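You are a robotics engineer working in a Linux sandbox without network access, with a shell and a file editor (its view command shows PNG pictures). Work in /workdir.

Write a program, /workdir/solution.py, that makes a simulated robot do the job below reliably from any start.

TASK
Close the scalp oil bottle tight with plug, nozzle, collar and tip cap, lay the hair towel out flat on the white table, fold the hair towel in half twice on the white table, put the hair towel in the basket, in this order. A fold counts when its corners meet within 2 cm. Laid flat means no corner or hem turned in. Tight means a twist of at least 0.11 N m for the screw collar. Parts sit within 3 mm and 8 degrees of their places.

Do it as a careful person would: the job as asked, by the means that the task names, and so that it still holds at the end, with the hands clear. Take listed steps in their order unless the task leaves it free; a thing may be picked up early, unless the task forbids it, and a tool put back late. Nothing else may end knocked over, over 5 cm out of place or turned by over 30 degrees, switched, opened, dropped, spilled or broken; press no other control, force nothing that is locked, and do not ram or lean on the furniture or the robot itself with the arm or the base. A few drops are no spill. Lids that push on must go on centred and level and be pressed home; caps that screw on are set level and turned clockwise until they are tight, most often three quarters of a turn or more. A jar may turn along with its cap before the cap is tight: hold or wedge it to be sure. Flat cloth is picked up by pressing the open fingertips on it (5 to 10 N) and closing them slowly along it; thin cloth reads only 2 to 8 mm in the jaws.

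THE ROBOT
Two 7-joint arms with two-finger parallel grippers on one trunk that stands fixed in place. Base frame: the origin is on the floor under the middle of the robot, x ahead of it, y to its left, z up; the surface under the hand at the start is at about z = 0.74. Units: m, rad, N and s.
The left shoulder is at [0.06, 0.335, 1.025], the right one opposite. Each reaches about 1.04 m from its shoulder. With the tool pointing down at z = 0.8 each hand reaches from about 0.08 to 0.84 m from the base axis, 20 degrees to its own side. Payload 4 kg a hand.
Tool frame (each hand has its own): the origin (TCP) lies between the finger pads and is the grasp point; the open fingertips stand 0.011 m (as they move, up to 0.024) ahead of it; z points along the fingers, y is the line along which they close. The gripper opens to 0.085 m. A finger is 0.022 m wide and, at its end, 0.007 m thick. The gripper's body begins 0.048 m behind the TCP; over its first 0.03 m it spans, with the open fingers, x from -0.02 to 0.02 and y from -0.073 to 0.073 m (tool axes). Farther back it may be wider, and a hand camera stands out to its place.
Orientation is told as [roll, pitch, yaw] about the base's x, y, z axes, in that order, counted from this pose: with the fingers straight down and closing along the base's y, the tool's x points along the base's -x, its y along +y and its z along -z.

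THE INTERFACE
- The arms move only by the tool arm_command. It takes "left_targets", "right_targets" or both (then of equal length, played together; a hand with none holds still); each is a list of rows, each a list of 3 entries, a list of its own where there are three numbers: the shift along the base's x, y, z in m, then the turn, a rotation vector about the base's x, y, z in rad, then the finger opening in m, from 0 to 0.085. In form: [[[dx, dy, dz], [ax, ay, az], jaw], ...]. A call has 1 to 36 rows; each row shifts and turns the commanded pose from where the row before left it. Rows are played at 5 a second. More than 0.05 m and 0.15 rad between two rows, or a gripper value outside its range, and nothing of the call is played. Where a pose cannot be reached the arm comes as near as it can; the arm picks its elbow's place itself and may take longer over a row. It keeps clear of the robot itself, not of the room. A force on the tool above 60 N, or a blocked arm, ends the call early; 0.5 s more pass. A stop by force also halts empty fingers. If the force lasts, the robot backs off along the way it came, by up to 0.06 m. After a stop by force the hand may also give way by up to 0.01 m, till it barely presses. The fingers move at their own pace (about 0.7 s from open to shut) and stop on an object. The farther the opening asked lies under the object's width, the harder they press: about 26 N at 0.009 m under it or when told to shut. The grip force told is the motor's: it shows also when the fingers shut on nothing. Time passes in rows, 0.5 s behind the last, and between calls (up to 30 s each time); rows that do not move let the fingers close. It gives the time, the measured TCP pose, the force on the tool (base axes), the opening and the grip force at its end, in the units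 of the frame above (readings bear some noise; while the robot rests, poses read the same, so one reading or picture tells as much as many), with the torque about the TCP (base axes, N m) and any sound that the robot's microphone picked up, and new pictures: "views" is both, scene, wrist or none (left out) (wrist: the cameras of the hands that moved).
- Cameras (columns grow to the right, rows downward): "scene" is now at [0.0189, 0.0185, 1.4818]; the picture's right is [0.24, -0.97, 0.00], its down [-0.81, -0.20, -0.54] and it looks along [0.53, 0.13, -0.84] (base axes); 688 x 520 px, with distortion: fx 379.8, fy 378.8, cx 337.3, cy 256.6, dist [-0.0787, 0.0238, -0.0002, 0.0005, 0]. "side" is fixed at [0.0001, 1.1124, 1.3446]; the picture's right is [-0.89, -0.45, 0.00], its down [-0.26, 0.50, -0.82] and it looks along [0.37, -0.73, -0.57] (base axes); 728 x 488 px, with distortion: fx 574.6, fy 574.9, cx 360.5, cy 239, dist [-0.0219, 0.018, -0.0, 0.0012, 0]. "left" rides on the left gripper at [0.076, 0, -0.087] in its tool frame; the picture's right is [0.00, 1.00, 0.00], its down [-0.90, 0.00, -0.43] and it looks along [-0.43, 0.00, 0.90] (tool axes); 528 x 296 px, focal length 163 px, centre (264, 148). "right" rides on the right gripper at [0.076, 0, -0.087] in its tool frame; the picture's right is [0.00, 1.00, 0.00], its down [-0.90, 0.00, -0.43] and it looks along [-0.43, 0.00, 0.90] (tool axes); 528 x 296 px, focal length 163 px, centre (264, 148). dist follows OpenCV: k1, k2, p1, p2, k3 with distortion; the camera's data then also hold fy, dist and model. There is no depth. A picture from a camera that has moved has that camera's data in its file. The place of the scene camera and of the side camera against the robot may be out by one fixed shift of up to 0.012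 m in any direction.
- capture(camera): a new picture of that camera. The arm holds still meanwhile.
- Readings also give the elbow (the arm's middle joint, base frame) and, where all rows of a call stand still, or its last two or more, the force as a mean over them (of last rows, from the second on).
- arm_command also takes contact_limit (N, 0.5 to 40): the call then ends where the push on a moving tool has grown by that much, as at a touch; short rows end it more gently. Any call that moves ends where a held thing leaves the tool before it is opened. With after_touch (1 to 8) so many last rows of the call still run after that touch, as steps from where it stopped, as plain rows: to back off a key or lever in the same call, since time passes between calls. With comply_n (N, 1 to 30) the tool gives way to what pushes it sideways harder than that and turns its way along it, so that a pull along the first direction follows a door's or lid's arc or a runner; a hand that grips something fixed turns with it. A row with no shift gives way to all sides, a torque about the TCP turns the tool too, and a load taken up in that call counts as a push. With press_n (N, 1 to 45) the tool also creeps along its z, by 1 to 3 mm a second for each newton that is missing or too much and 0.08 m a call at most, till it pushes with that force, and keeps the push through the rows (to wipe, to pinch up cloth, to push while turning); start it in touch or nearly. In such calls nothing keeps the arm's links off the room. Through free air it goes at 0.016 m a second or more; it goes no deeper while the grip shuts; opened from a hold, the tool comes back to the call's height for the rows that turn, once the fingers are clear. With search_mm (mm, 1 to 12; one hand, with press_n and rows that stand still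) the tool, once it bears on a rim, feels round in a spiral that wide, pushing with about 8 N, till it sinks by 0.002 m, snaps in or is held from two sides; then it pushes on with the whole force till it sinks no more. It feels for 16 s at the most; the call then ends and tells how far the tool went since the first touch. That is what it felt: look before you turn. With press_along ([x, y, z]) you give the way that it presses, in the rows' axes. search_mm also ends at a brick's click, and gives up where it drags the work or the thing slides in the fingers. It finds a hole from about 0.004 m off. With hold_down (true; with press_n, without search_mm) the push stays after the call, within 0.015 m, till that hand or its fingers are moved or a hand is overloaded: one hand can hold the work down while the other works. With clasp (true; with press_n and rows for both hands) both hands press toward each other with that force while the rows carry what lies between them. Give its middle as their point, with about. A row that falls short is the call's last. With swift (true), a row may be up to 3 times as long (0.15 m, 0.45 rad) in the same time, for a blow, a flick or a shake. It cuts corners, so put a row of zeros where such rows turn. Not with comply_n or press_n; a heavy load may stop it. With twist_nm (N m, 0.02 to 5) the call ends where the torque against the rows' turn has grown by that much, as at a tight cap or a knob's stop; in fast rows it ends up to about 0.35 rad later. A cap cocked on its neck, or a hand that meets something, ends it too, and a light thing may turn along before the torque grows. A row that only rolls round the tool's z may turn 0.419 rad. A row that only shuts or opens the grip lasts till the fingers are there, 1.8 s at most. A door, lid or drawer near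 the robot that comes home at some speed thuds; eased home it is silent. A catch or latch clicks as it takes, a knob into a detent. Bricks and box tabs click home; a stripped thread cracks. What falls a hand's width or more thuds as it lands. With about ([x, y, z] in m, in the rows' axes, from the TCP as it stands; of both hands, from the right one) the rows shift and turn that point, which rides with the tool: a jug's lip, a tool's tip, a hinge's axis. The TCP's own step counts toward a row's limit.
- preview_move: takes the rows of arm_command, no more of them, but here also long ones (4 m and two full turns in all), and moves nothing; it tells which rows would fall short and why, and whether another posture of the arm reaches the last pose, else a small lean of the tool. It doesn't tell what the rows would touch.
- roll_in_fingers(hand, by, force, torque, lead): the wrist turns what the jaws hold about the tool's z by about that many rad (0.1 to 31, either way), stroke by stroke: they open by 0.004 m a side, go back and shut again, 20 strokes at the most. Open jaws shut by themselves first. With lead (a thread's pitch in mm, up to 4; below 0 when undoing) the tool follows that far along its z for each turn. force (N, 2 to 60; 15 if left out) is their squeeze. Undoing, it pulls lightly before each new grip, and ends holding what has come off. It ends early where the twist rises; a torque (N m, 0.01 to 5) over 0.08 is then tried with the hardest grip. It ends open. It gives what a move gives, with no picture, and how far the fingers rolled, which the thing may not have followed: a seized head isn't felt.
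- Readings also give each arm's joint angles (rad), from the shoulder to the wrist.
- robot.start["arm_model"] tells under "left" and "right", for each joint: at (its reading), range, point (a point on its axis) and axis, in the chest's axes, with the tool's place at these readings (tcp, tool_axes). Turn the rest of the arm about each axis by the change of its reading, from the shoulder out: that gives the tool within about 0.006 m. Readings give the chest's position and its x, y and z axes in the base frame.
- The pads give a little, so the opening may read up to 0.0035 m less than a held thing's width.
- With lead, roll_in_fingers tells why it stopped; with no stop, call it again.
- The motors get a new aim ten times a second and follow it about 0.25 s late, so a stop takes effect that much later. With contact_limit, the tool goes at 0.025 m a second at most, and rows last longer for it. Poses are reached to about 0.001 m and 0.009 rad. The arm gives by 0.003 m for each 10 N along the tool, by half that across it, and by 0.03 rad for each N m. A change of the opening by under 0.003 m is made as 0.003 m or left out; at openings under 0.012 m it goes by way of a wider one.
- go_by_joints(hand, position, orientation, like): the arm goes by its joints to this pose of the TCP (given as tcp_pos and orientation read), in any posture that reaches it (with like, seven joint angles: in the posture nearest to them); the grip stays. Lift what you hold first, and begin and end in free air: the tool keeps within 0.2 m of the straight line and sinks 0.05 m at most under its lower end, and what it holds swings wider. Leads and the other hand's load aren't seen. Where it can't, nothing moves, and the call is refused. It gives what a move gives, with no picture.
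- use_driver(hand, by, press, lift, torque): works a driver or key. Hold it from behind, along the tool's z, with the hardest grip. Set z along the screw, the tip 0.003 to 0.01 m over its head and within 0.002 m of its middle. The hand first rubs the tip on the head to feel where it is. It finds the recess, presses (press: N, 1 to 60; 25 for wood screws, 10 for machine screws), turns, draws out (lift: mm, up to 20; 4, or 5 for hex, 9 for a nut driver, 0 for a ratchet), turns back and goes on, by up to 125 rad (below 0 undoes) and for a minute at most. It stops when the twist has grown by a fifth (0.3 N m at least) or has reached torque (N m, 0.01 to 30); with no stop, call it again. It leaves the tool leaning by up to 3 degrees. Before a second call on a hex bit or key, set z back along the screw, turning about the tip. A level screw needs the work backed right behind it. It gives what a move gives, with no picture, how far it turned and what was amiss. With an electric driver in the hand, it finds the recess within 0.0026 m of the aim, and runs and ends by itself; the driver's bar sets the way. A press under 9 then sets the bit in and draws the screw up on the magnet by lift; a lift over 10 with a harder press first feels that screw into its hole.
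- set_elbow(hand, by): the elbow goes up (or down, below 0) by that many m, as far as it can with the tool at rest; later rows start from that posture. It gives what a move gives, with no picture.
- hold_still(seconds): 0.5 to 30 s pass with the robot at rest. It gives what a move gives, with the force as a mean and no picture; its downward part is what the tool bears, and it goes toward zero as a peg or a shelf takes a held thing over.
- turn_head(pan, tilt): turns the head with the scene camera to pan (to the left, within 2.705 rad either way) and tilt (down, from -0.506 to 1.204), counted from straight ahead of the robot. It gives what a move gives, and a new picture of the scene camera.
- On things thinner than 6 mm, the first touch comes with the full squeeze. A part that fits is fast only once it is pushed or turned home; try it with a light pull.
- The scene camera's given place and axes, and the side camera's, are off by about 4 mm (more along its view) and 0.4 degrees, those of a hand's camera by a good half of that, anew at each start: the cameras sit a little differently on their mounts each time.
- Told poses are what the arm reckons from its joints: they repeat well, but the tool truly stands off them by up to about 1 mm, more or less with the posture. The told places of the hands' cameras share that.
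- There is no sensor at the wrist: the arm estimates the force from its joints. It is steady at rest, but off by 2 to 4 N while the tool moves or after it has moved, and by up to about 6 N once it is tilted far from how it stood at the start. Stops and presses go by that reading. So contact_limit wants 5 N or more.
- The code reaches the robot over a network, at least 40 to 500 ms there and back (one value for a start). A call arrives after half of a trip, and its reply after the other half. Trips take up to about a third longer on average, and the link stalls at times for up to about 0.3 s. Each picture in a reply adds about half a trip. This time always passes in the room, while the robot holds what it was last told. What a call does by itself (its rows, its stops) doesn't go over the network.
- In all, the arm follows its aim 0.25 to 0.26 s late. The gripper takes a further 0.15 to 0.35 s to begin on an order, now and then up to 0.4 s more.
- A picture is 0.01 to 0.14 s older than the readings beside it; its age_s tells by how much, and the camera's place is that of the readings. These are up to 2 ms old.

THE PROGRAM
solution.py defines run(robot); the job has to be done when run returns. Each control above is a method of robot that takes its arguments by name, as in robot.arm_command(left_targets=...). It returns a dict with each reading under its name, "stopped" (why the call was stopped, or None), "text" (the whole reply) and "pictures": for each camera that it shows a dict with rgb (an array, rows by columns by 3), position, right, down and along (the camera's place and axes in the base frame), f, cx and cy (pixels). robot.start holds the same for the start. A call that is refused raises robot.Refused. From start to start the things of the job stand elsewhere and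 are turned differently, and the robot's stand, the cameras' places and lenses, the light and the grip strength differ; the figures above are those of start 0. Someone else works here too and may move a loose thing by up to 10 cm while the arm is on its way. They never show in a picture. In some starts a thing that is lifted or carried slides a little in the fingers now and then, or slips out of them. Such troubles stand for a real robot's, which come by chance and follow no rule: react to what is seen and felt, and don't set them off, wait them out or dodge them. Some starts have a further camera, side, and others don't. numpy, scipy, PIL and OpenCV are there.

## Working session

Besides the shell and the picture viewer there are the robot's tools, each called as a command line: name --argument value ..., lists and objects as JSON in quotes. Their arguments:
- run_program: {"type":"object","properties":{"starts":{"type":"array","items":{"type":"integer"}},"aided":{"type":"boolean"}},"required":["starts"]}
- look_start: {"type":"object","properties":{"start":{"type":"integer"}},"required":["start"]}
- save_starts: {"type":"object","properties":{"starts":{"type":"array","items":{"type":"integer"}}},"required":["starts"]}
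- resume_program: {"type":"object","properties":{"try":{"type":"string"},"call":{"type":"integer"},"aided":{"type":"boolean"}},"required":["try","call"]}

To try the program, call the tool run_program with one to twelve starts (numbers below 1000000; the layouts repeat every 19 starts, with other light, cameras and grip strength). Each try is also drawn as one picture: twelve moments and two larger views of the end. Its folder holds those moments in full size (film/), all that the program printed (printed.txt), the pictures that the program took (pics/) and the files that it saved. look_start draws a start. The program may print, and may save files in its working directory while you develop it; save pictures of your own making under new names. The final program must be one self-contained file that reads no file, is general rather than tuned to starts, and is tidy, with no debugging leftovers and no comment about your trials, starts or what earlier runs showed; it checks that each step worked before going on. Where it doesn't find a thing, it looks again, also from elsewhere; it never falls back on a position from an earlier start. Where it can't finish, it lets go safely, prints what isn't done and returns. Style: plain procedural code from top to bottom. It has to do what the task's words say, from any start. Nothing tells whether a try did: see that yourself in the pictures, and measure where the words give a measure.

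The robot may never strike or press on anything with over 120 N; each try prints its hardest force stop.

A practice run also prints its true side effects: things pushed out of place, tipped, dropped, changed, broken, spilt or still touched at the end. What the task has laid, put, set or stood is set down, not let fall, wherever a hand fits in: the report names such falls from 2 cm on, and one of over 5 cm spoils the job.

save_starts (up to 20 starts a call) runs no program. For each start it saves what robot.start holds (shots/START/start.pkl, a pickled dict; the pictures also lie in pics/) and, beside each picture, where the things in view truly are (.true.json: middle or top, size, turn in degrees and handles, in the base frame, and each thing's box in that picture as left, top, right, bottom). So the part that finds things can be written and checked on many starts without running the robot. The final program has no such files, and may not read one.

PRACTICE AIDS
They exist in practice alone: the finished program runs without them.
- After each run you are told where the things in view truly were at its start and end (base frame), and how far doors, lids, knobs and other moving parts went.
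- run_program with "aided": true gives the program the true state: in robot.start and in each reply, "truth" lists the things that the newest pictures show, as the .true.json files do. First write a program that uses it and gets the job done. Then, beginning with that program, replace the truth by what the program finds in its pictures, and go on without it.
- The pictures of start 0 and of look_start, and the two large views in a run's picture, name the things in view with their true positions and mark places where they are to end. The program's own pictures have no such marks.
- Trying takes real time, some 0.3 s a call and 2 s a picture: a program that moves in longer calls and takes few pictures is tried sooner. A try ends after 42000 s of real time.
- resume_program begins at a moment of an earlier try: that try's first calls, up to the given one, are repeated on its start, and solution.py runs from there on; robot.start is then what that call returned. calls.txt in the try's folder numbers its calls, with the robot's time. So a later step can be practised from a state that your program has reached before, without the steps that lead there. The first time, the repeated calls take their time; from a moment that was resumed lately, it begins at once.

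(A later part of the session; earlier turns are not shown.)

View /workdir/v/m0.png

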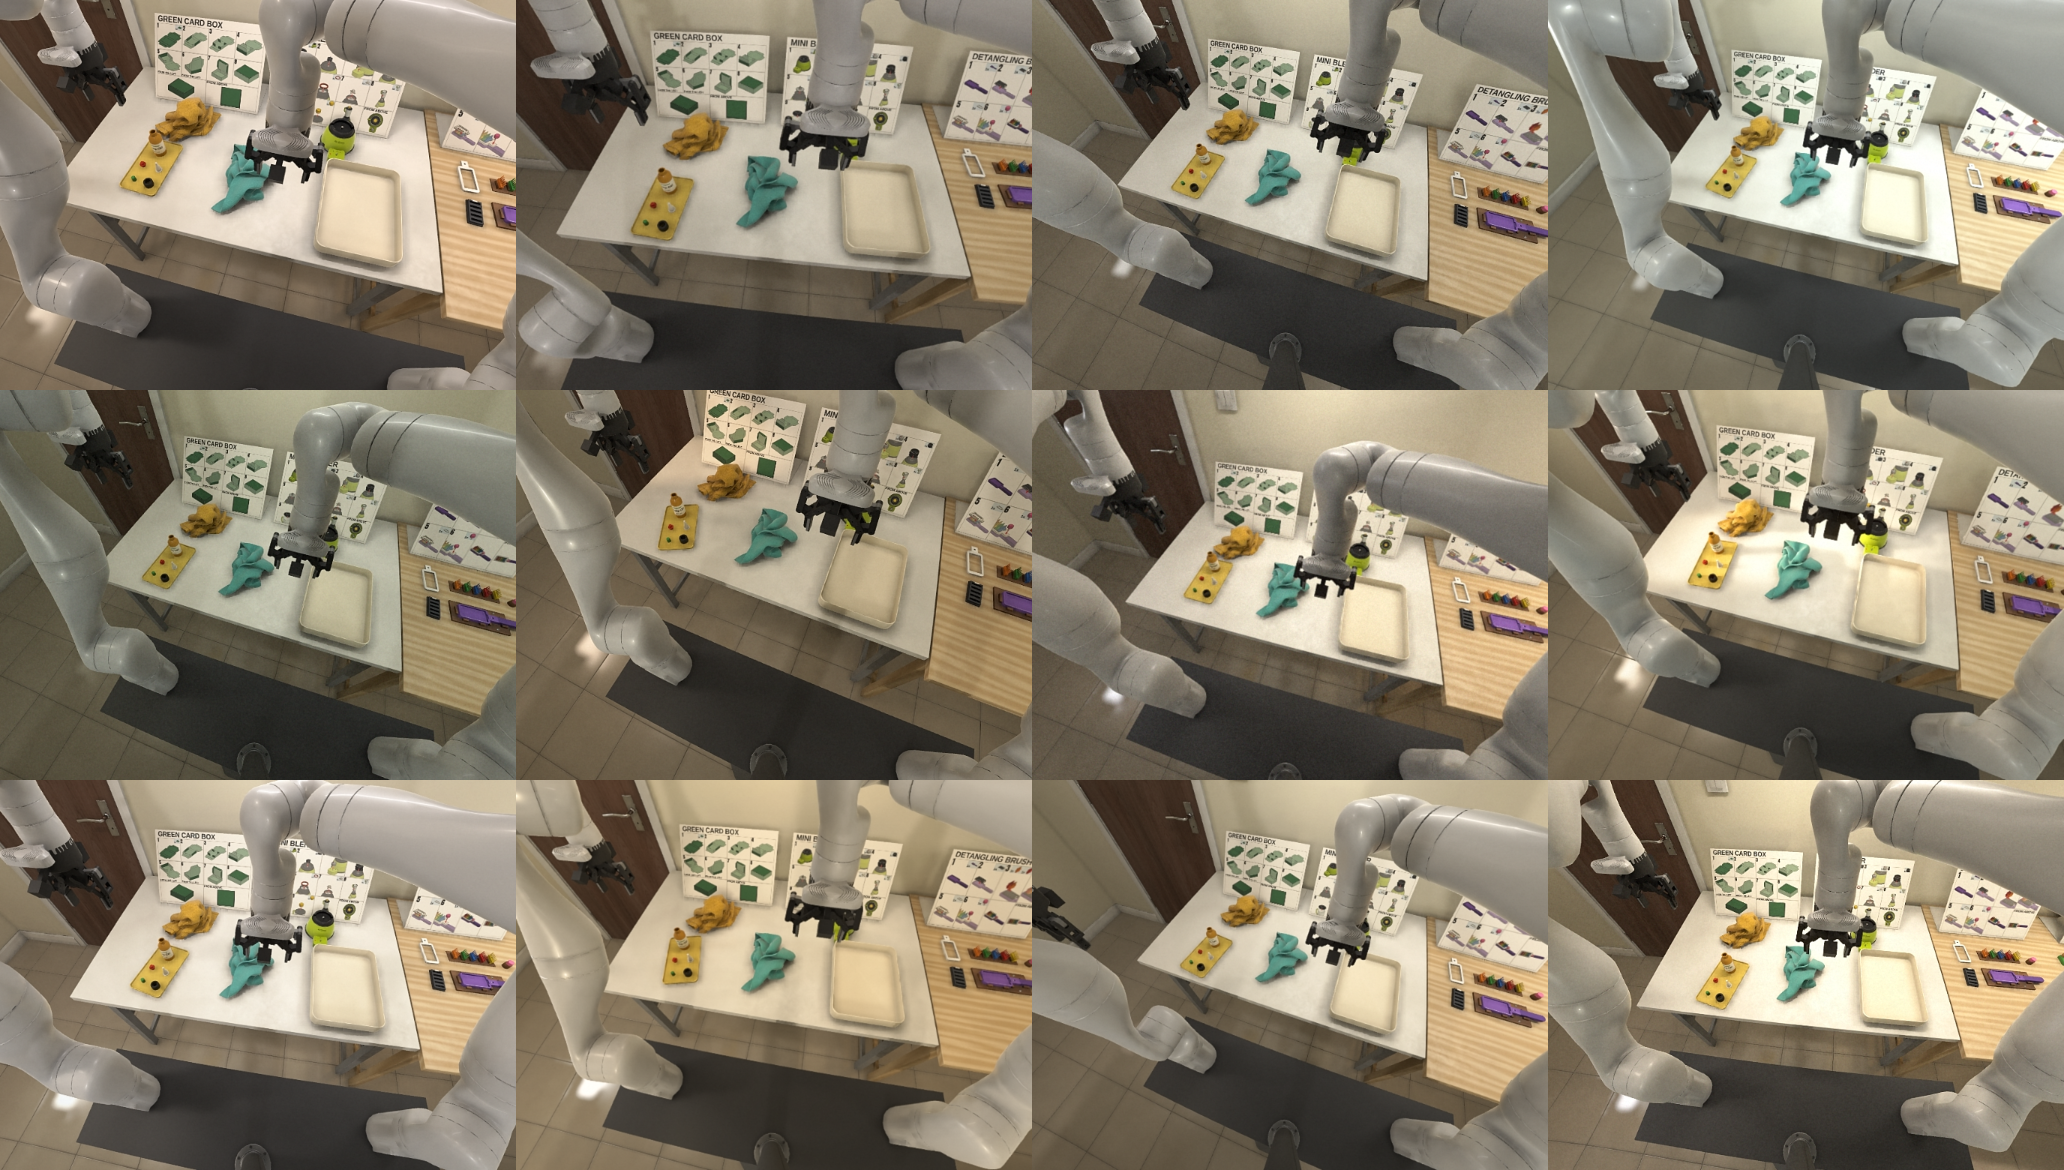

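View /workdir/v/m1.png

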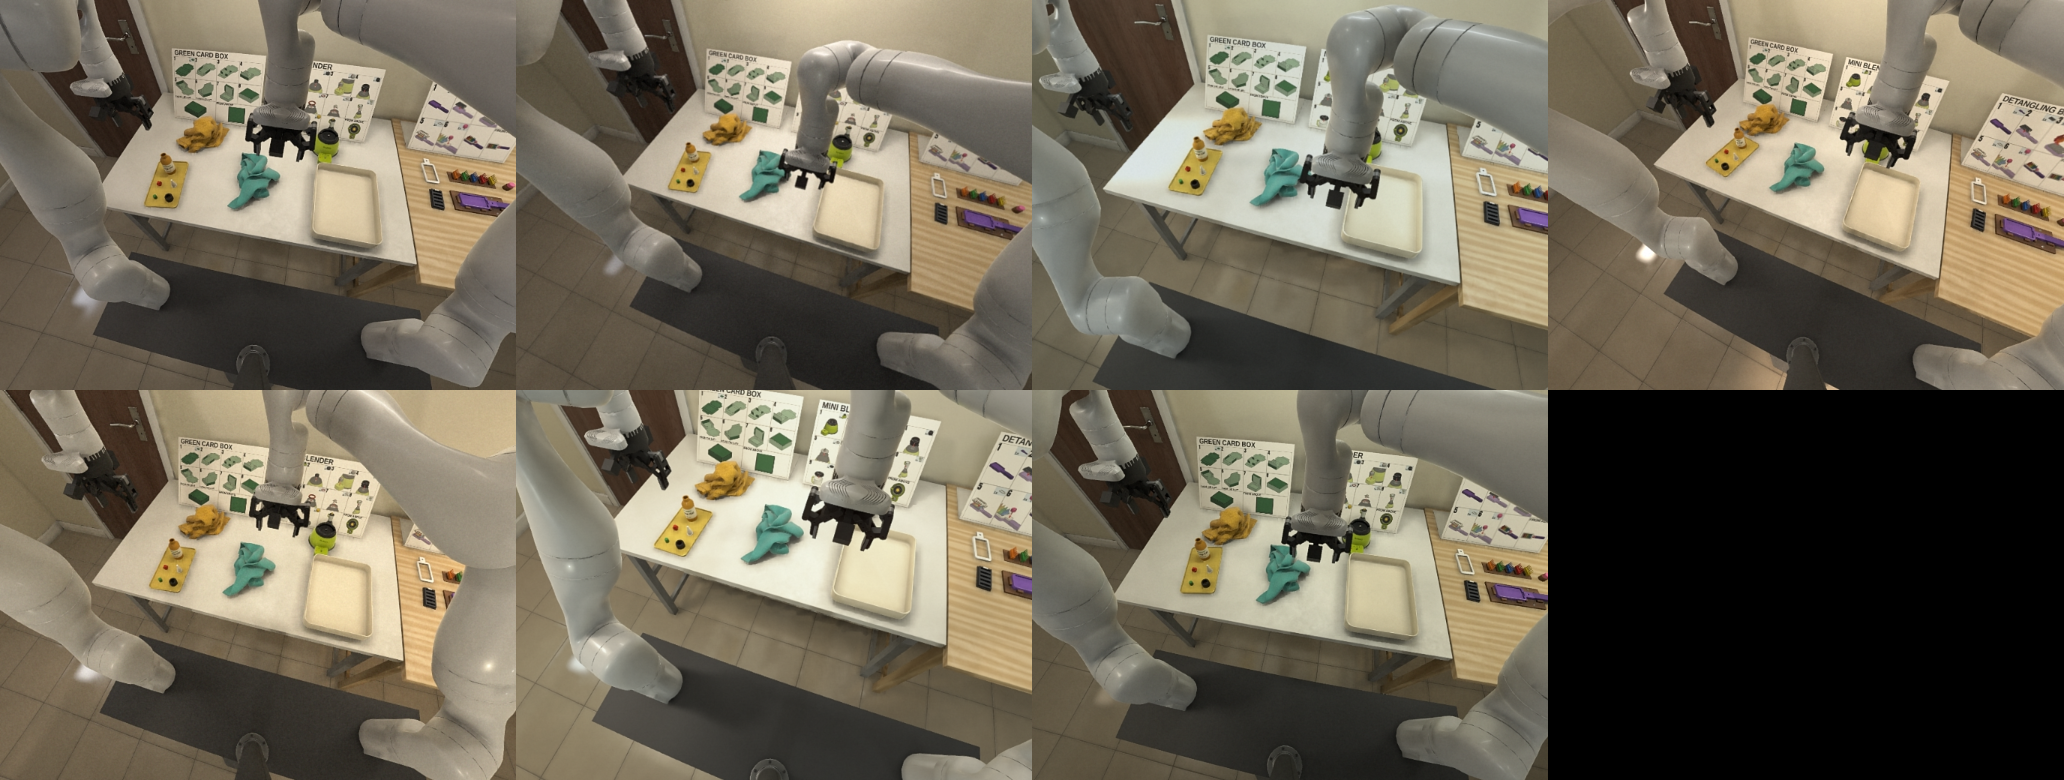

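```bash
cd /workdir; python3 - <<'E'
import json,glob,pickle,numpy as np
for i in range(19):
    d={}
    for f in sorted(glob.glob(f'shots/{i}/pics/*.true.json')):
        for o in json.load(open(f))['things']: d[o['name']]=o
    s=pickle.load(open(f'shots/{i}/start.pkl','rb'))
    g=lambda n:(d[n]['centre'][:2] if n in d else None)
    print(i,'bask',g('basket'),'tow',g('hair towel'),'bot',g('scalp oil bottle'),d['scalp oil bottle']['yaw'],'col',g('screw collar'),'cap',g('tip cap'),'f',s['pictures']['scene']['f'],s['pictures']['left']['f'],list(s['pictures']), 'L',s['left_tcp_pos'],s['left_orientation'][2])
E
python3 -c "
import cv2,numpy as np
a=cv2.imread('shots/0/pics/000_side.png')[180:320,180:350]
b=cv2.imread('shots/0/pics/000_left.png')[40:180,160:330]
c=cv2.imread('shots/1/pics/000_side.png')
cv2.imwrite('v/a.png',np.hstack([cv2.resize(x,None,fx=5,fy=5,interpolation=cv2.INTER_CUBIC) for x in (a,b)]))
"
```

```text
0 bask [0.495, -0.188] tow [0.529, 0.164] bot [0.564, 0.478] -93.0 col [0.431, 0.457] cap [0.436, 0.513] f 379.8 163.0 ['scene', 'right', 'left', 'side'] L [0.4956, 0.5236, 1.0204] 0.002
1 bask [0.495, -0.288] tow [0.529, 0.064] bot [0.496, 0.366] -94.0 col [0.362, 0.348] cap [0.368, 0.403] f 381.5 163.0 ['scene', 'right', 'left', 'side'] L [0.4213, 0.3453, 1.1111] 0.004
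2 bask [0.445, -0.138] tow [0.479, 0.214] bot [0.469, 0.514] -94.0 col [0.336, 0.495] cap [0.341, 0.551] f 298.4 163.0 ['scene', 'right', 'left', 'side'] L [0.3773, 0.4407, 1.1279] 0.0
3 bask [0.495, -0.238] tow [0.529, 0.114] bot [0.544, 0.415] -101.0 col [0.409, 0.412] cap [0.421, 0.466] f 289.7 163.0 ['scene', 'right', 'left', 'side'] L [0.5092, 0.4599, 1.0254] 0.0
4 bask [0.495, -0.138] tow [0.529, 0.214] bot [0.519, 0.526] -94.0 col [0.385, 0.508] cap [0.391, 0.564] f 304.9 163.0 ['scene', 'right', 'left', 'side'] L [0.4589, 0.5895, 1.1075] 0.0
5 bask [0.545, -0.088] tow [0.579, 0.264] bot [0.56, 0.626] -64.0 col [0.453, 0.544] cap [0.431, 0.595] f 357.1 163.0 ['scene', 'right', 'left', 'side'] L [0.4398, 0.6105, 1.053] 0.0
6 bask [0.495, -0.188] tow [0.529, 0.164] bot [0.557, 0.481] -91.0 col [0.425, 0.455] cap [0.428, 0.511] f 303.0 163.0 ['scene', 'right', 'left', 'side'] L [0.3798, 0.4988, 1.1194] 0.0
7 bask [0.445, -0.188] tow [0.479, 0.164] bot [0.492, 0.481] -86.0 col [0.362, 0.443] cap [0.36, 0.499] f 314.2 163.0 ['scene', 'right', 'left', 'side'] L [0.424, 0.4887, 1.0722] 0.0
8 bask [0.495, -0.238] tow [0.529, 0.114] bot [0.529, 0.418] -103.0 col [0.394, 0.419] cap [0.408, 0.473] f 323.8 163.0 ['scene', 'right', 'left', 'side'] L [0.4046, 0.463, 1.1138] 0.002
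9 bask [0.495, -0.238] tow [0.529, 0.114] bot [0.543, 0.455] -75.0 col [0.423, 0.394] cap [0.41, 0.449] f 322.7 163.0 ['scene', 'right', 'left', 'side'] L [0.5095, 0.5709, 1.0377] 0.0
10 bask [0.495, -0.138] tow [0.529, 0.214] bot [0.5, 0.528] -98.0 col [0.366, 0.518] cap [0.375, 0.574] f 287.6 163.0 ['scene', 'right', 'left', 'side'] L [0.1635, 0.6577, 1.0909] -0.002
11 bask [0.495, -0.288] tow [0.529, 0.064] bot [0.508, 0.348] -103.0 col [0.373, 0.349] cap [0.387, 0.403] f 296.4 163.0 ['scene', 'right', 'left', 'side'] L [0.4874, 0.4708, 1.0869] 0.0
12 bask [0.486, -0.233] tow [0.529, 0.114] bot [0.51, 0.457] -82.0 col [0.383, 0.411] cap [0.378, 0.467] f 307.3 163.0 ['scene', 'right', 'left', 'side'] L [0.441, 0.4458, 1.0547] 0.0
13 bask [0.484, -0.136] tow [0.529, 0.214] bot [0.514, 0.553] -80.0 col [0.389, 0.502] cap [0.381, 0.557] f 290.6 163.0 ['scene', 'right', 'left', 'side'] L [0.3964, 0.4852, 1.1259] 0.0
14 bask [0.595, -0.138] tow [0.629, 0.214] bot [0.64, 0.533] -86.0 col [0.51, 0.495] cap [0.508, 0.551] f 367.7 163.0 ['scene', 'right', 'left', 'side'] L [0.4388, 0.6112, 1.0516] 0.0
15 bask [0.495, -0.088] tow [0.529, 0.264] bot [0.548, 0.555] -101.0 col [0.413, 0.554] cap [0.427, 0.609] f 297.4 163.0 ['scene', 'right', 'left', 'side'] L [0.3373, 0.4843, 1.0874] 0.0
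16 bask [0.495, -0.188] tow [0.529, 0.164] bot [0.516, 0.475] -85.0 col [0.387, 0.435] cap [0.384, 0.491] f 300.1 163.0 ['scene', 'right', 'left', 'side'] L [0.3942, 0.4878, 1.1075] 0.0
17 bask [0.595, -0.138] tow [0.629, 0.214] bot [0.614, 0.529] -92.0 col [0.481, 0.505] cap [0.484, 0.561] f 368.1 163.0 ['scene', 'right', 'left', 'side'] L [0.4633, 0.5011, 1.0337] 0.0
18 bask [0.495, -0.238] tow [0.529, 0.114] bot [0.552, 0.437] -80.0 col [0.427, 0.386] cap [0.419, 0.441] f 317.8 163.0 ['scene', 'right', 'left', 'side'] L [0.4355, 0.4515, 1.0769] 0.002
```

View /workdir/v/a.png

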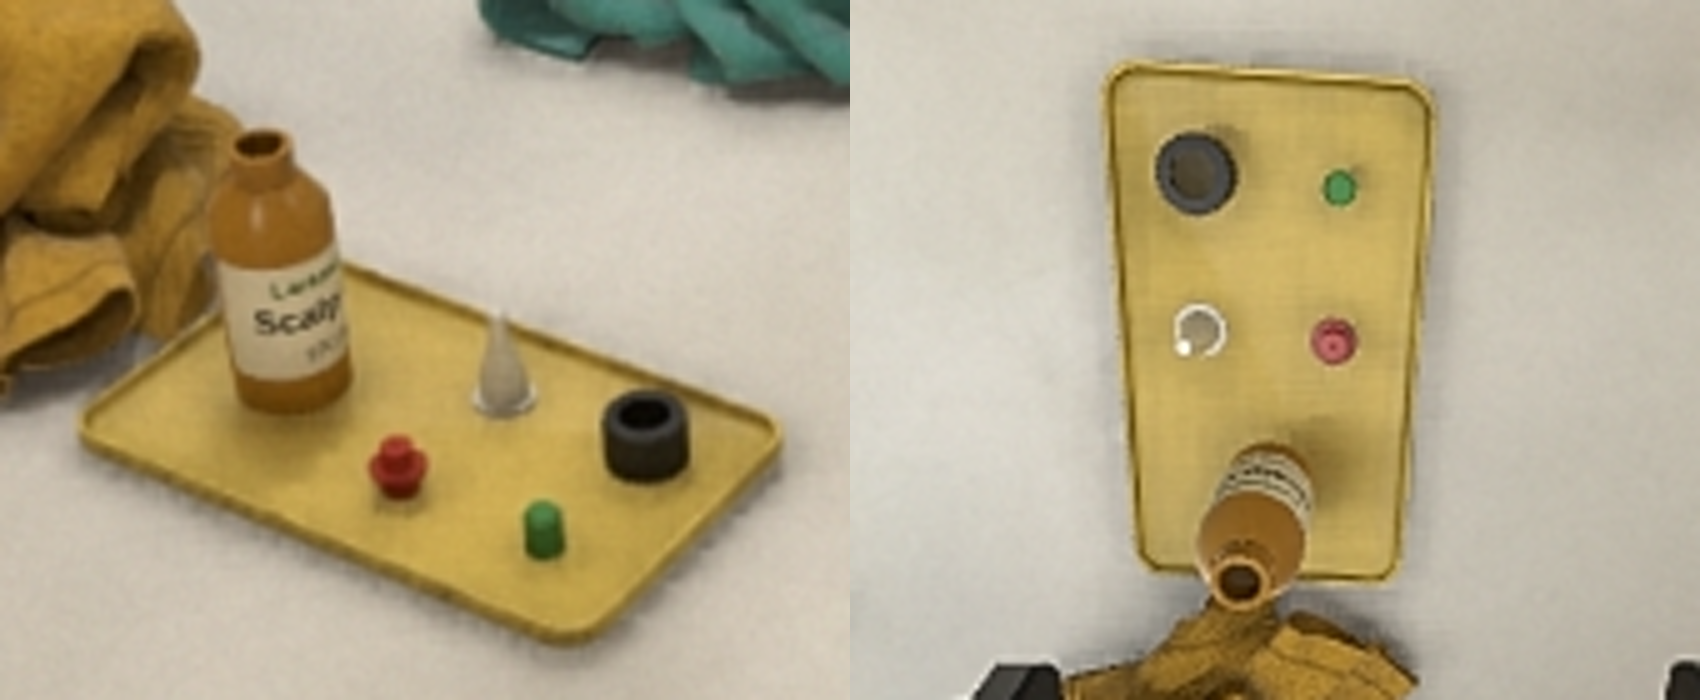

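```bash
cd /workdir; mkdir -p dev; cat > dev/base.py <<'E'
import time
import cv2
import numpy as np
from scipy.spatial.transform import Rotation

DOWN = np.diag([-1.0, 1.0, -1.0])
HANDS = ("left", "right")
now = {}
jaws = {"left": 0.085, "right": 0.085}


def rot(vector):
    return Rotation.from_rotvec(vector).as_matrix()


def facing(yaw=0.0, pitch=0.0, roll=0.0):
    return rot([0, 0, yaw]) @ rot([0, pitch, 0]) @ rot([roll, 0, 0]) @ DOWN


def note(reply):
    now.update({k: v for k, v in reply.items() if k != "pictures"})
    return reply


def tcp(hand):
    return np.array(now[hand + "_tcp_pos"], float)


def axes(hand):
    roll, pitch, yaw = now[hand + "_orientation"]
    return facing(yaw, pitch, roll)


def rows_to(p0, r0, p1, r1, jaw, step=0.045, n=None):
    turn = Rotation.from_matrix(r1 @ r0.T).as_rotvec()
    shift = np.asarray(p1, float) - p0
    if n is None:
        n = int(max(1, np.ceil(np.linalg.norm(shift) / step), np.ceil(np.linalg.norm(turn) / 0.14)))
    return [[(shift / n).tolist(), (turn / n).tolist(), float(jaw)] for _ in range(n)]


def play(robot, rows, **options):
    count = max(len(r) for r in rows.values())
    for hand, r in rows.items():
        jaws[hand] = r[-1][2]
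        r += [[[0, 0, 0], [0, 0, 0], jaws[hand]]] * (count - len(r))
    for i in range(0, count, 36):
        reply = note(robot.arm_command(**{h + "_targets": r[i:i + 36] for h, r in rows.items()}, **options))
        if reply["stopped"]:
            break
    return reply


def move(robot, hand, p, r=None, jaw=None, step=0.045, **options):
    r = axes(hand) if r is None else r
    jaw = jaws[hand] if jaw is None else jaw
    return play(robot, {hand: rows_to(tcp(hand), axes(hand), p, r, jaw, step)}, **options)


def still(jaw, n=1):
    return [[[0, 0, 0], [0, 0, 0], float(jaw)] for _ in range(n)]


def truth(name):
    for t in now["truth"]:
        if t["name"] == name:
            return t


def show(tag, hand, reply=None):
    print(tag, "t", now["clock"], "real", round(time.time() - T0), hand, now[hand + "_tcp_pos"], now[hand + "_orientation"], "F", now[hand + "_force"], "M", now[hand + "_moment"], "w", now[hand + "_width"], now[hand + "_finger_force"], "stop", now["stopped"], flush=True)

T0 = time.time()
E
cat > dev/e1.py <<'E'

def run(robot):
    note(robot.start)
    print(type(now["truth"]), str(now["truth"])[:300])
    T = {t["name"]: t for t in now["truth"]}
    for name in ["drip plug", "nozzle", "screw collar", "tip cap"]:
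        c = np.array(T[name]["centre"])
        r = move(robot, "left", [c[0], c[1], 0.80], facing(0), views="wrist")
        show(name, "left")
    print(r["text"])
    c = np.array(T["scalp oil bottle"]["centre"])
    move(robot, "left", [0.44, 0.5, 0.90], facing(0))
    move(robot, "left", [c[0], c[1], 0.90], facing(0), views="wrist"); show("b", "left")
    move(robot, "left", [c[0], c[1], 0.85], facing(0), views="wrist"); show("b", "left")
    move(robot, "left", [c[0], c[1], 0.95], facing(0))
    move(robot, "right", [0.35, -0.3, 1.0], facing(0))
    c = np.array(T["hair towel"]["centre"])
    move(robot, "left", [c[0]+0.03, c[1], 0.95], facing(0), views="wrist"); show("b", "left")
    r = move(robot, "left", [0.4, 0.6, 1.0], facing(0), views="both"); show("b", "left")
    r = note(robot.turn_head(pan=0.3, tilt=0.95)); show("head", "left")
    print(r["text"])
E
cat dev/base.py dev/e1.py > solution.py
```

```text
(no output)
```

run_program --starts '[0]' --aided true

```text
start 0: the program ran to its end; ended at 23 s after 12 calls; force stops 0; side effects: none; picture: runs/002_start0/film.png
truly, at the start (base frame, m): scalp oil bottle middle [0.564, 0.478, 0.794], turned -93.0 degrees; nozzle middle [0.492, 0.452, 0.763], turned -93.0 degrees; drip plug middle [0.496, 0.51, 0.753], turned -93.0 degrees; screw collar middle [0.431, 0.457, 0.753], turned -93.0 degrees; tip cap middle [0.436, 0.513, 0.752], turned -93.0 degrees; hair towel middle [0.529, 0.164, 0.766], its own corners [[0.596, 0.236, 0.743], [0.527, 0.178, 0.743], [0.398, 0.239, 0.743], [0.573, 0.116, 0.783]], 20% lying open; white table top [0.665, 0.172, 0.74], turned 90.0 degrees; towel basket top [0.495, -0.188, 0.744], turned -90.0 degrees; small yellow tray middle [0.504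, 0.481, 0.745], turned -93.0 degrees; yellow t-shirt middle [0.722, 0.433, 0.772], its own corners (two of the hem, then the upper outer ends) [[0.801, 0.437, 0.741], [0.729, 0.429, 0.741], [0.673, 0.531, 0.741], [0.777, 0.356, 0.741]], the middle of its top edge [0.638, 0.456, 0.745], 21% lying open; basket middle [0.495, -0.188, 0.762], turned -90.0 degrees
truly, at the end (base frame, m): scalp oil bottle middle [0.564, 0.478, 0.794], turned -93.0 degrees; nozzle middle [0.492, 0.452, 0.763], turned -93.0 degrees; drip plug middle [0.496, 0.51, 0.753], turned -93.0 degrees; screw collar middle [0.431, 0.457, 0.753], turned -93.0 degrees; tip cap middle [0.436, 0.513, 0.752], turned -93.0 degrees; hair towel middle [0.529, 0.164, 0.766], its own corners [[0.596, 0.236, 0.743], [0.527, 0.178, 0.743], [0.398, 0.239, 0.743], [0.573, 0.116, 0.783]], 20% lying open; white table top [0.665, 0.172, 0.74], turned 90.0 degrees; towel basket top [0.495, -0.188, 0.744], turned -90.0 degrees; small yellow tray middle [0.504, 0.481, 0.745], turned -93.0 degrees; basket middle [0.495, -0.188, 0.762], turned -90.0 degrees; brush cushion middle [0.583, -0.547, 0.746], turned -5.0 degrees; yellow t-shirt middle [0.722, 0.433, 0.772], its own corners (two of the hem, then the upper outer ends) [[0.801, 0.437, 0.741], [0.729, 0.429, 0.741], [0.673, 0.531, 0.741], [0.777, 0.356, 0.741]], the middle of its top edge [0.638, 0.456, 0.745], 21% lying open
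8, -0.03] w 0.0852 0.0 stop None
screw collar t 4.0 real 12 left [0.4306, 0.4569, 0.8003] [-0.002, -0.002, -0.007] F [0.1, 0.2, 0.4] M [0.01, 0.09, 0.04] w 0.0852 0.0 stop None
tip cap t 5.2 real 16 left [0.4368, 0.5132, 0.7992] [-0.004, 0.002, 0.0] F [0.4, 0.7, -0.8] M [0.08, -0.17, -0.07] w 0.0852 0.1 stop None
clock: 5.2
left_tcp_pos: [0.4368, 0.5132, 0.7992]
left_orientation: [-0.004, 0.002, 0.0]
left_force: [0.4, 0.7, -0.8]
left_moment: [0.08, -0.17, -0.07]
left_width: 0.0852
left_finger_force: 0.1
left_joint angles: [-0.11, 0.653, 0.503, 1.941, -0.492, 0.674, -2.222]
left_elbow: [0.316, 0.3651, 1.357]
right_tcp_pos: [0.3734, 0.0446, 1.0198]
right_orientation: [0.002, 0.002, 0.0]
right_force: [-0.3, -0.6, 0.3]
right_moment: [-0.05, -0.04, 0.0]
right_width: 0.0852
right_finger_force: 0.0
right_joint angles: [0.915, 0.449, 0.07, 1.363, -0.033, 1.332, 2.297]
right_elbow: [0.176, -0.1889, 1.4041]
left joints allow a turn about the tool's z of: [6.283, -1.396]
chest position: [-0.0, 0.0, 1.0248]
chest axes: [[1.0, 0.0, 0.0], [0.0, 1.0, 0.0], [0.0, 0.0, 1.0]]
head pan, tilt: [0.243, 0.997]
b t 8.6 real 26 left [0.5633, 0.4788, 0.9004] [-0.001, 0.002, 0.003] F [-0.2, 2.2, -1.2] M [-0.34, -0.14, 0.0] w 0.0852 0.0 stop None
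b t 10.5 real 31 left [0.5655, 0.4771, 0.8499] [0.0, -0.003, -0.007] F [0.9, 2.1, 0.4] M [-0.42, 0.0, 0.03] w 0.0852 0.1 stop None
b t 17.9 real 52 left [0.5589, 0.1647, 0.9497] [-0.002, -0.002, 0.004] F [-0.7, 0.6, 1.5] M [-0.05, -0.33, -0.09] w 0.0852 0.0 stop None
b t 21.6 real 62 left [0.4013, 0.599, 1.0009] [0.004, 0.007, -0.007] F [0.7, 1.4, -0.8] M [-0.13, -0.1, -0.05] w 0.0852 0.0 stop None
head t 23.0 real 67 left [0.4013, 0.599, 1.0009] [0.002, 0.007, -0.007] F [0.5, 1.4, -0.8] M [-0.12, -0.12, -0.06] w 0.0852 0.0 stop None
clock: 23.0
left_tcp_pos: [0.4013, 0.599, 1.0009]
left_orientation: [0.002, 0.007, -0.007]
left_force: [0.5, 1.4, -0.8]
left_moment: [-0.12, -0.12, -0.06]
left_width: 0.0852
left_finger_force: 0.0
left_joint angles: [0.0, 0.457, 0.995, 1.613, -0.389, 1.29, -2.075]
left_elbow: [0.251, 0.3381, 1.4]
right_tcp_pos: [0.3505, -0.2996, 1.0]
right_orientation: [0.0, 0.0, 0.0]
right_force: [1.6, 0.5, -0.2]
right_moment: [-0.08, 0.3, -0.01]
right_width: 0.0852
right_finger_force: 0.0
right_joint angles: [0.356, 0.014, 0.262, 2.005, -0.005, 1.124, 3.049]
right_elbow: [0.0689, -0.3329, 1.4452]
chest position: [-0.0, 0.0, 1.0248]
chest axes: [[1.0, 0.0, 0.0], [0.0, 1.0, 0.0], [0.0, 0.0, 1.0]]
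head pan, tilt: [0.298, 0.951]
```

```bash
cd /workdir; ls -R runs | head -50; cat runs/002_start0/calls.txt | cut -c1-200; head -c 900 runs/002_start0/printed.txt
cat > tools/mont.py <<'E'
import cv2,sys,numpy as np,argparse
a=argparse.ArgumentParser(); a.add_argument('files',nargs='+'); a.add_argument('-c',type=int,default=3); a.add_argument('-s',type=float,default=1); a.add_argument('-x',default=None); a.add_argument('-o',default='v/a.png')
a=a.parse_args()
ims=[]
for f in a.files:
    im=cv2.imread(f)
    if a.x:
        l,t,r,b=map(int,a.x.split(',')); im=im[t:b,l:r]
    im=cv2.resize(im,None,fx=a.s,fy=a.s,interpolation=cv2.INTER_CUBIC if a.s>1 else cv2.INTER_AREA)
    p=f.split('/'); cv2.putText(im,(p[1] if len(p)>2 else '')+' '+p[-1][:-4],(3,12),0,0.42,(0,0,255),1)
    ims.append(im)
H=max(i.shape[0] for i in ims); W=max(i.shape[1] for i in ims)
ims=[cv2.copyMakeBorder(i,0,H-i.shape[0],0,W-i.shape[1],0) for i in ims]
c=min(a.c,len(ims))
while len(ims)%c: ims.append(ims[0]*0)
cv2.imwrite(a.o,np.vstack([np.hstack(ims[j:j+c]) for j in range(0,len(ims),c)]))
E
python3 tools/mont.py $(ls runs/002_start0/pics/*left.png | tail -8 | head -6) -x 130,60,400,260 -s 2.2
```

```text
runs:
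002_start0

runs/002_start0:
calls.txt
film
film.png
pics
printed.txt
solution.py

runs/002_start0/film:
00_0s.png
01_5s.png
02_5s.png
03_11s.png
04_11s.png
05_18s.png
06_18s.png
07_22s.png
08_22s.png
09_23s.png
10_23s.png
11_23s.png

runs/002_start0/pics:
000_left.json
000_left.png
000_right.json
000_right.png
000_scene.json
000_scene.png
000_side.json
000_side.png
001_left.json
001_left.png
002_left.json
002_left.png
003_left.json
003_left.png
004_left.json
004_left.png
007_left.json
007_left.png
008_left.json
008_left.png
012_left.json
012_left.png
014_left.json
014_left.png
1 1.6 s arm_command
2 2.8 s arm_command
3 4.0 s arm_command
4 5.2 s arm_command
5 6.5 s arm_command
6 8.6 s arm_command
7 10.5 s arm_command
8 12.0 s arm_command
9 15.1 s arm_command
10 17.9 s arm_command
11 21.6 s arm_command
12 23.0 s turn_head
<class 'list'> [{'name': 'scalp oil bottle', 'centre': [0.564, 0.478, 0.794], 'size': [0.042, 0.042, 0.1], 'yaw': -93.0, 'tilt': 0, 'foot_top_z': [0.744, 0.844]}, {'name': 'nozzle', 'centre': [0.492, 0.452, 0.763], 'size': [0.022, 0.022, 0.038], 'yaw': -93.0, 'tilt': 0, 'foot_top_z': [0.744, 0.782]}, {'name': 'dri
drip plug t 1.6 real 5 left [0.4959, 0.51, 0.8003] [0.0, 0.0, 0.002] F [0.2, 2.4, 2.0] M [-0.36, -0.02, 0.06] w 0.0852 0.1 stop None
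nozzle t 2.8 real 8 left [0.4918, 0.4522, 0.8] [0.002, -0.002, 0.002] F [-0.9, -0.5, 0.1] M [0.15, -0.08, -0.03] w 0.0852 0.0 stop None
screw collar t 4.0 real 12 left [0.4306, 0.4569, 0.8003] [-0.002, -0.002, -0.007] F [0.1, 0.2, 0.4] M [0.01, 0.09, 0.04] w 0.0852 0.0 stop None
tip cap t 5.2 real 16 left [0.4368, 0.5132, 0.7992] [-0.004, 0.002, 0.0] F [0.4, 0.7, -0.8] M [0.08, -0.17, -0.07] w 0.0852 0.1 stop None
clock: 5.2
left_tcp_pos: [0.4368,
```

View /workdir/v/a.png

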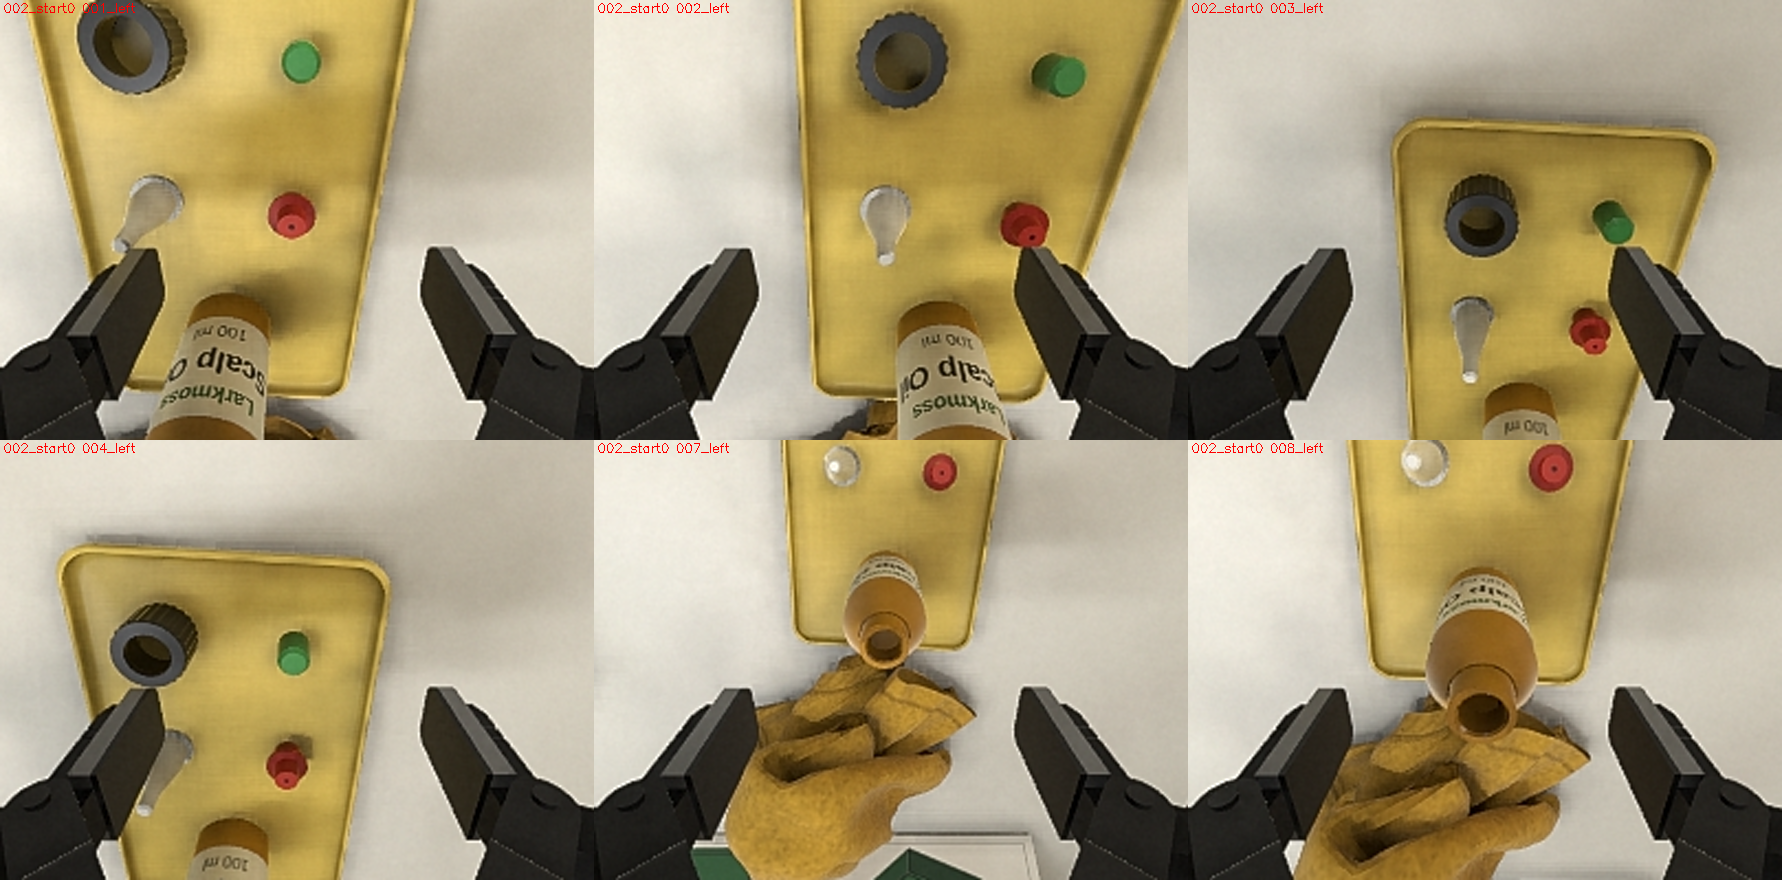

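```bash
cd /workdir; cat > dev/e2.py <<'E'

def corners(tag):
    t = truth("hair towel")
    print(tag, t and t["own_corners"], t and t["lies_open"], flush=True)


def pinch(robot, hand, xy, r, jaw=0.04):
    move(robot, hand, [xy[0], xy[1], 0.82], r, jaw)
    move(robot, hand, [xy[0], xy[1], 0.775], r, jaw); show("above", hand)
    move(robot, hand, [xy[0], xy[1], 0.75], r, jaw, step=0.005, contact_limit=6, views="wrist"); show("touch", hand)
    rows = still(jaw, 2) + [still(j)[0] for j in np.linspace(jaw, 0, 8)[1:]] + still(0, 2)
    rep = play(robot, {hand: rows}, press_n=7, views="wrist"); show("pinched", hand)
    print(rep["text"].split("chest")[0][-300:])


def run(robot):
    note(robot.start)
    move(robot, "right", [0.35, -0.3, 1.0], facing(0))
    c = np.array(truth("hair towel")["own_corners"][2])
    m = np.array(truth("hair towel")["centre"])
    d = (m - c)[:2]; d /= np.linalg.norm(d)
    p = c[:2] + 0.025 * d
    r = facing(np.arctan2(d[1], d[0]))
    move(robot, "left", [p[0], p[1], 0.9], r, 0.04, views="wrist")
    pinch(robot, "left", p, r)
    move(robot, "left", [p[0] + 0.05, p[1] - 0.03, 0.9], views="both"); show("lift", "left"); corners("a")
    move(robot, "left", [0.52, 0.17, 1.1], facing(0), views="both"); show("lift", "left"); corners("b")
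    move(robot, "left", [0.52, 0.17, 1.3], facing(0), views="both"); show("lift", "left"); corners("c")
    note(robot.hold_still(seconds=2))
    note(robot.turn_head(pan=0.3, tilt=0.7)); corners("d")
    note(robot.capture(camera="side")); corners("d")
E
cat dev/base.py dev/e2.py > solution.py
```

```text
(no output)
```

run_program --starts '[0]' --aided true

```text
start 0: the program ran to its end; ended at 25 s after 12 calls; force stops 0; side effects: none; picture: runs/003_start0/film.png
truly, at the start (base frame, m): scalp oil bottle middle [0.564, 0.478, 0.794], turned -93.0 degrees; nozzle middle [0.492, 0.452, 0.763], turned -93.0 degrees; drip plug middle [0.496, 0.51, 0.753], turned -93.0 degrees; screw collar middle [0.431, 0.457, 0.753], turned -93.0 degrees; tip cap middle [0.436, 0.513, 0.752], turned -93.0 degrees; hair towel middle [0.529, 0.164, 0.766], its own corners [[0.596, 0.236, 0.743], [0.527, 0.178, 0.743], [0.398, 0.239, 0.743], [0.573, 0.116, 0.783]], 20% lying open; white table top [0.665, 0.172, 0.74], turned 90.0 degrees; towel basket top [0.495, -0.188, 0.744], turned -90.0 degrees; small yellow tray middle [0.504, 0.481, 0.745], turned -93.0 degrees; yellow t-shirt middle [0.722, 0.433, 0.772], its own corners (two of the hem, then the upper outer ends) [[0.801, 0.437, 0.741], [0.729, 0.429, 0.741], [0.673, 0.531, 0.741], [0.777, 0.356, 0.741]], the middle of its top edge [0.638, 0.456, 0.745], 21% lying open; basket middle [0.495, -0.188, 0.762], turned -90.0 degrees
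truly, at the end (base frame, m): scalp oil bottle middle [0.564, 0.478, 0.794], turned -93.0 degrees; nozzle middle [0.492, 0.452, 0.763], turned -93.0 degrees; drip plug middle [0.496, 0.51, 0.753], turned -93.0 degrees; screw collar middle [0.431, 0.457, 0.753], turned -93.0 degrees; tip cap middle [0.436, 0.513, 0.752], turned -93.0 degrees; hair towel middle [0.529, 0.165, 0.766], its own corners [[0.596, 0.236, 0.743], [0.527, 0.178, 0.743], [0.408, 0.247, 0.743], [0.571, 0.117, 0.783]], 20% lying open; white table top [0.665, 0.172, 0.74], turned 90.0 degrees; towel basket top [0.495, -0.188, 0.744], turned -90.0 degrees; basket middle [0.495, -0.188, 0.762], turned -90.0 degrees; brush cushion middle [0.583, -0.547, 0.746], turned -5.0 degrees
above t 8.4 real 25 left [0.419, 0.2262, 0.7744] [0.0, 0.0, -0.52] F [-1.5, 2.0, -1.0] M [-0.23, -0.16, 0.09] w 0.0404 0.1 stop None
touch t 9.8 real 37 left [0.4199, 0.2262, 0.7687] [-0.004, -0.002, -0.518] F [0.1, 3.2, 2.7] M [-0.49, -0.09, 0.03] w 0.0404 0.2 stop stopped in row 3 (left hand): the force on the tool changed by as much as was asked; the commanded pose now lies on the row's line, as far along as the tool got
pinched t 15.0 real 92 left [0.42, 0.2252, 0.7677] [0.002, -0.005, -0.524] F [-0.7, -0.3, 7.2] M [-0.05, -0.11, -0.07] w 0.0 17.3 stop None
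 0.0, 0.4]
right_mean force: [1.75, -0.02, 0.36]
right_moment: [-0.13, 0.26, 0.04]
right_width: 0.0852
right_finger_force: 0.0
right_joint angles: [0.356, 0.012, 0.264, 2.007, -0.005, 1.122, 3.051]
right_elbow: [0.069, -0.3331, 1.4461]
left joints allow a turn about the tool's z of: [6.283, -1.222]

lift t 16.2 real 103 left [0.4479, 0.2103, 0.8407] [0.002, 0.0, -0.522] F [-1.1, 1.9, 0.5] M [-0.17, -0.24, -0.13] w 0.0 17.8 stop stopped in row 3 (left hand): the held thing left the tool; the commanded pose is now the measured one
a [[0.596, 0.236, 0.743], [0.527, 0.178, 0.743], [0.408, 0.247, 0.743], [0.571, 0.117, 0.783]] 0.2
lift t 18.5 real 110 left [0.5194, 0.1693, 1.0997] [-0.003, 0.002, 0.001] F [0.1, 2.3, -0.3] M [-0.19, -0.1, -0.03] w 0.0 17.7 stop None
b [[0.596, 0.236, 0.743], [0.527, 0.178, 0.743], [0.408, 0.247, 0.743], [0.571, 0.117, 0.783]] 0.2
lift t 20.0 real 115 left [0.519, 0.1705, 1.1977] [-0.002, -0.009, -0.003] F [0.5, 1.8, 0.4] M [-0.24, 0.0, -0.04] w 0.0 17.5 stop None
c [[0.596, 0.236, 0.743], [0.527, 0.178, 0.743], [0.408, 0.247, 0.743], [0.571, 0.117, 0.783]] 0.2
d [[0.596, 0.236, 0.743], [0.527, 0.178, 0.743], [0.408, 0.247, 0.743], [0.571, 0.117, 0.783]] 0.2
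d [[0.596, 0.236, 0.743], [0.527, 0.178, 0.743], [0.408, 0.247, 0.743], [0.571, 0.117, 0.783]] 0.2
```

```bash
cd /workdir; ls runs/003_start0/pics/*.png; python3 tools/mont.py $(ls runs/003_start0/pics/*left.png | tail -n +2| head -4) -c 2 -s 1.5
```

```text
runs/003_start0/pics/000_left.png
runs/003_start0/pics/000_right.png
runs/003_start0/pics/000_scene.png
runs/003_start0/pics/000_side.png
runs/003_start0/pics/002_left.png
runs/003_start0/pics/006_left.png
runs/003_start0/pics/007_left.png
runs/003_start0/pics/009_left.png
runs/003_start0/pics/009_scene.png
runs/003_start0/pics/010_left.png
runs/003_start0/pics/010_scene.png
runs/003_start0/pics/011_left.png
runs/003_start0/pics/011_scene.png
runs/003_start0/pics/013_scene.png
runs/003_start0/pics/014_side.png
```

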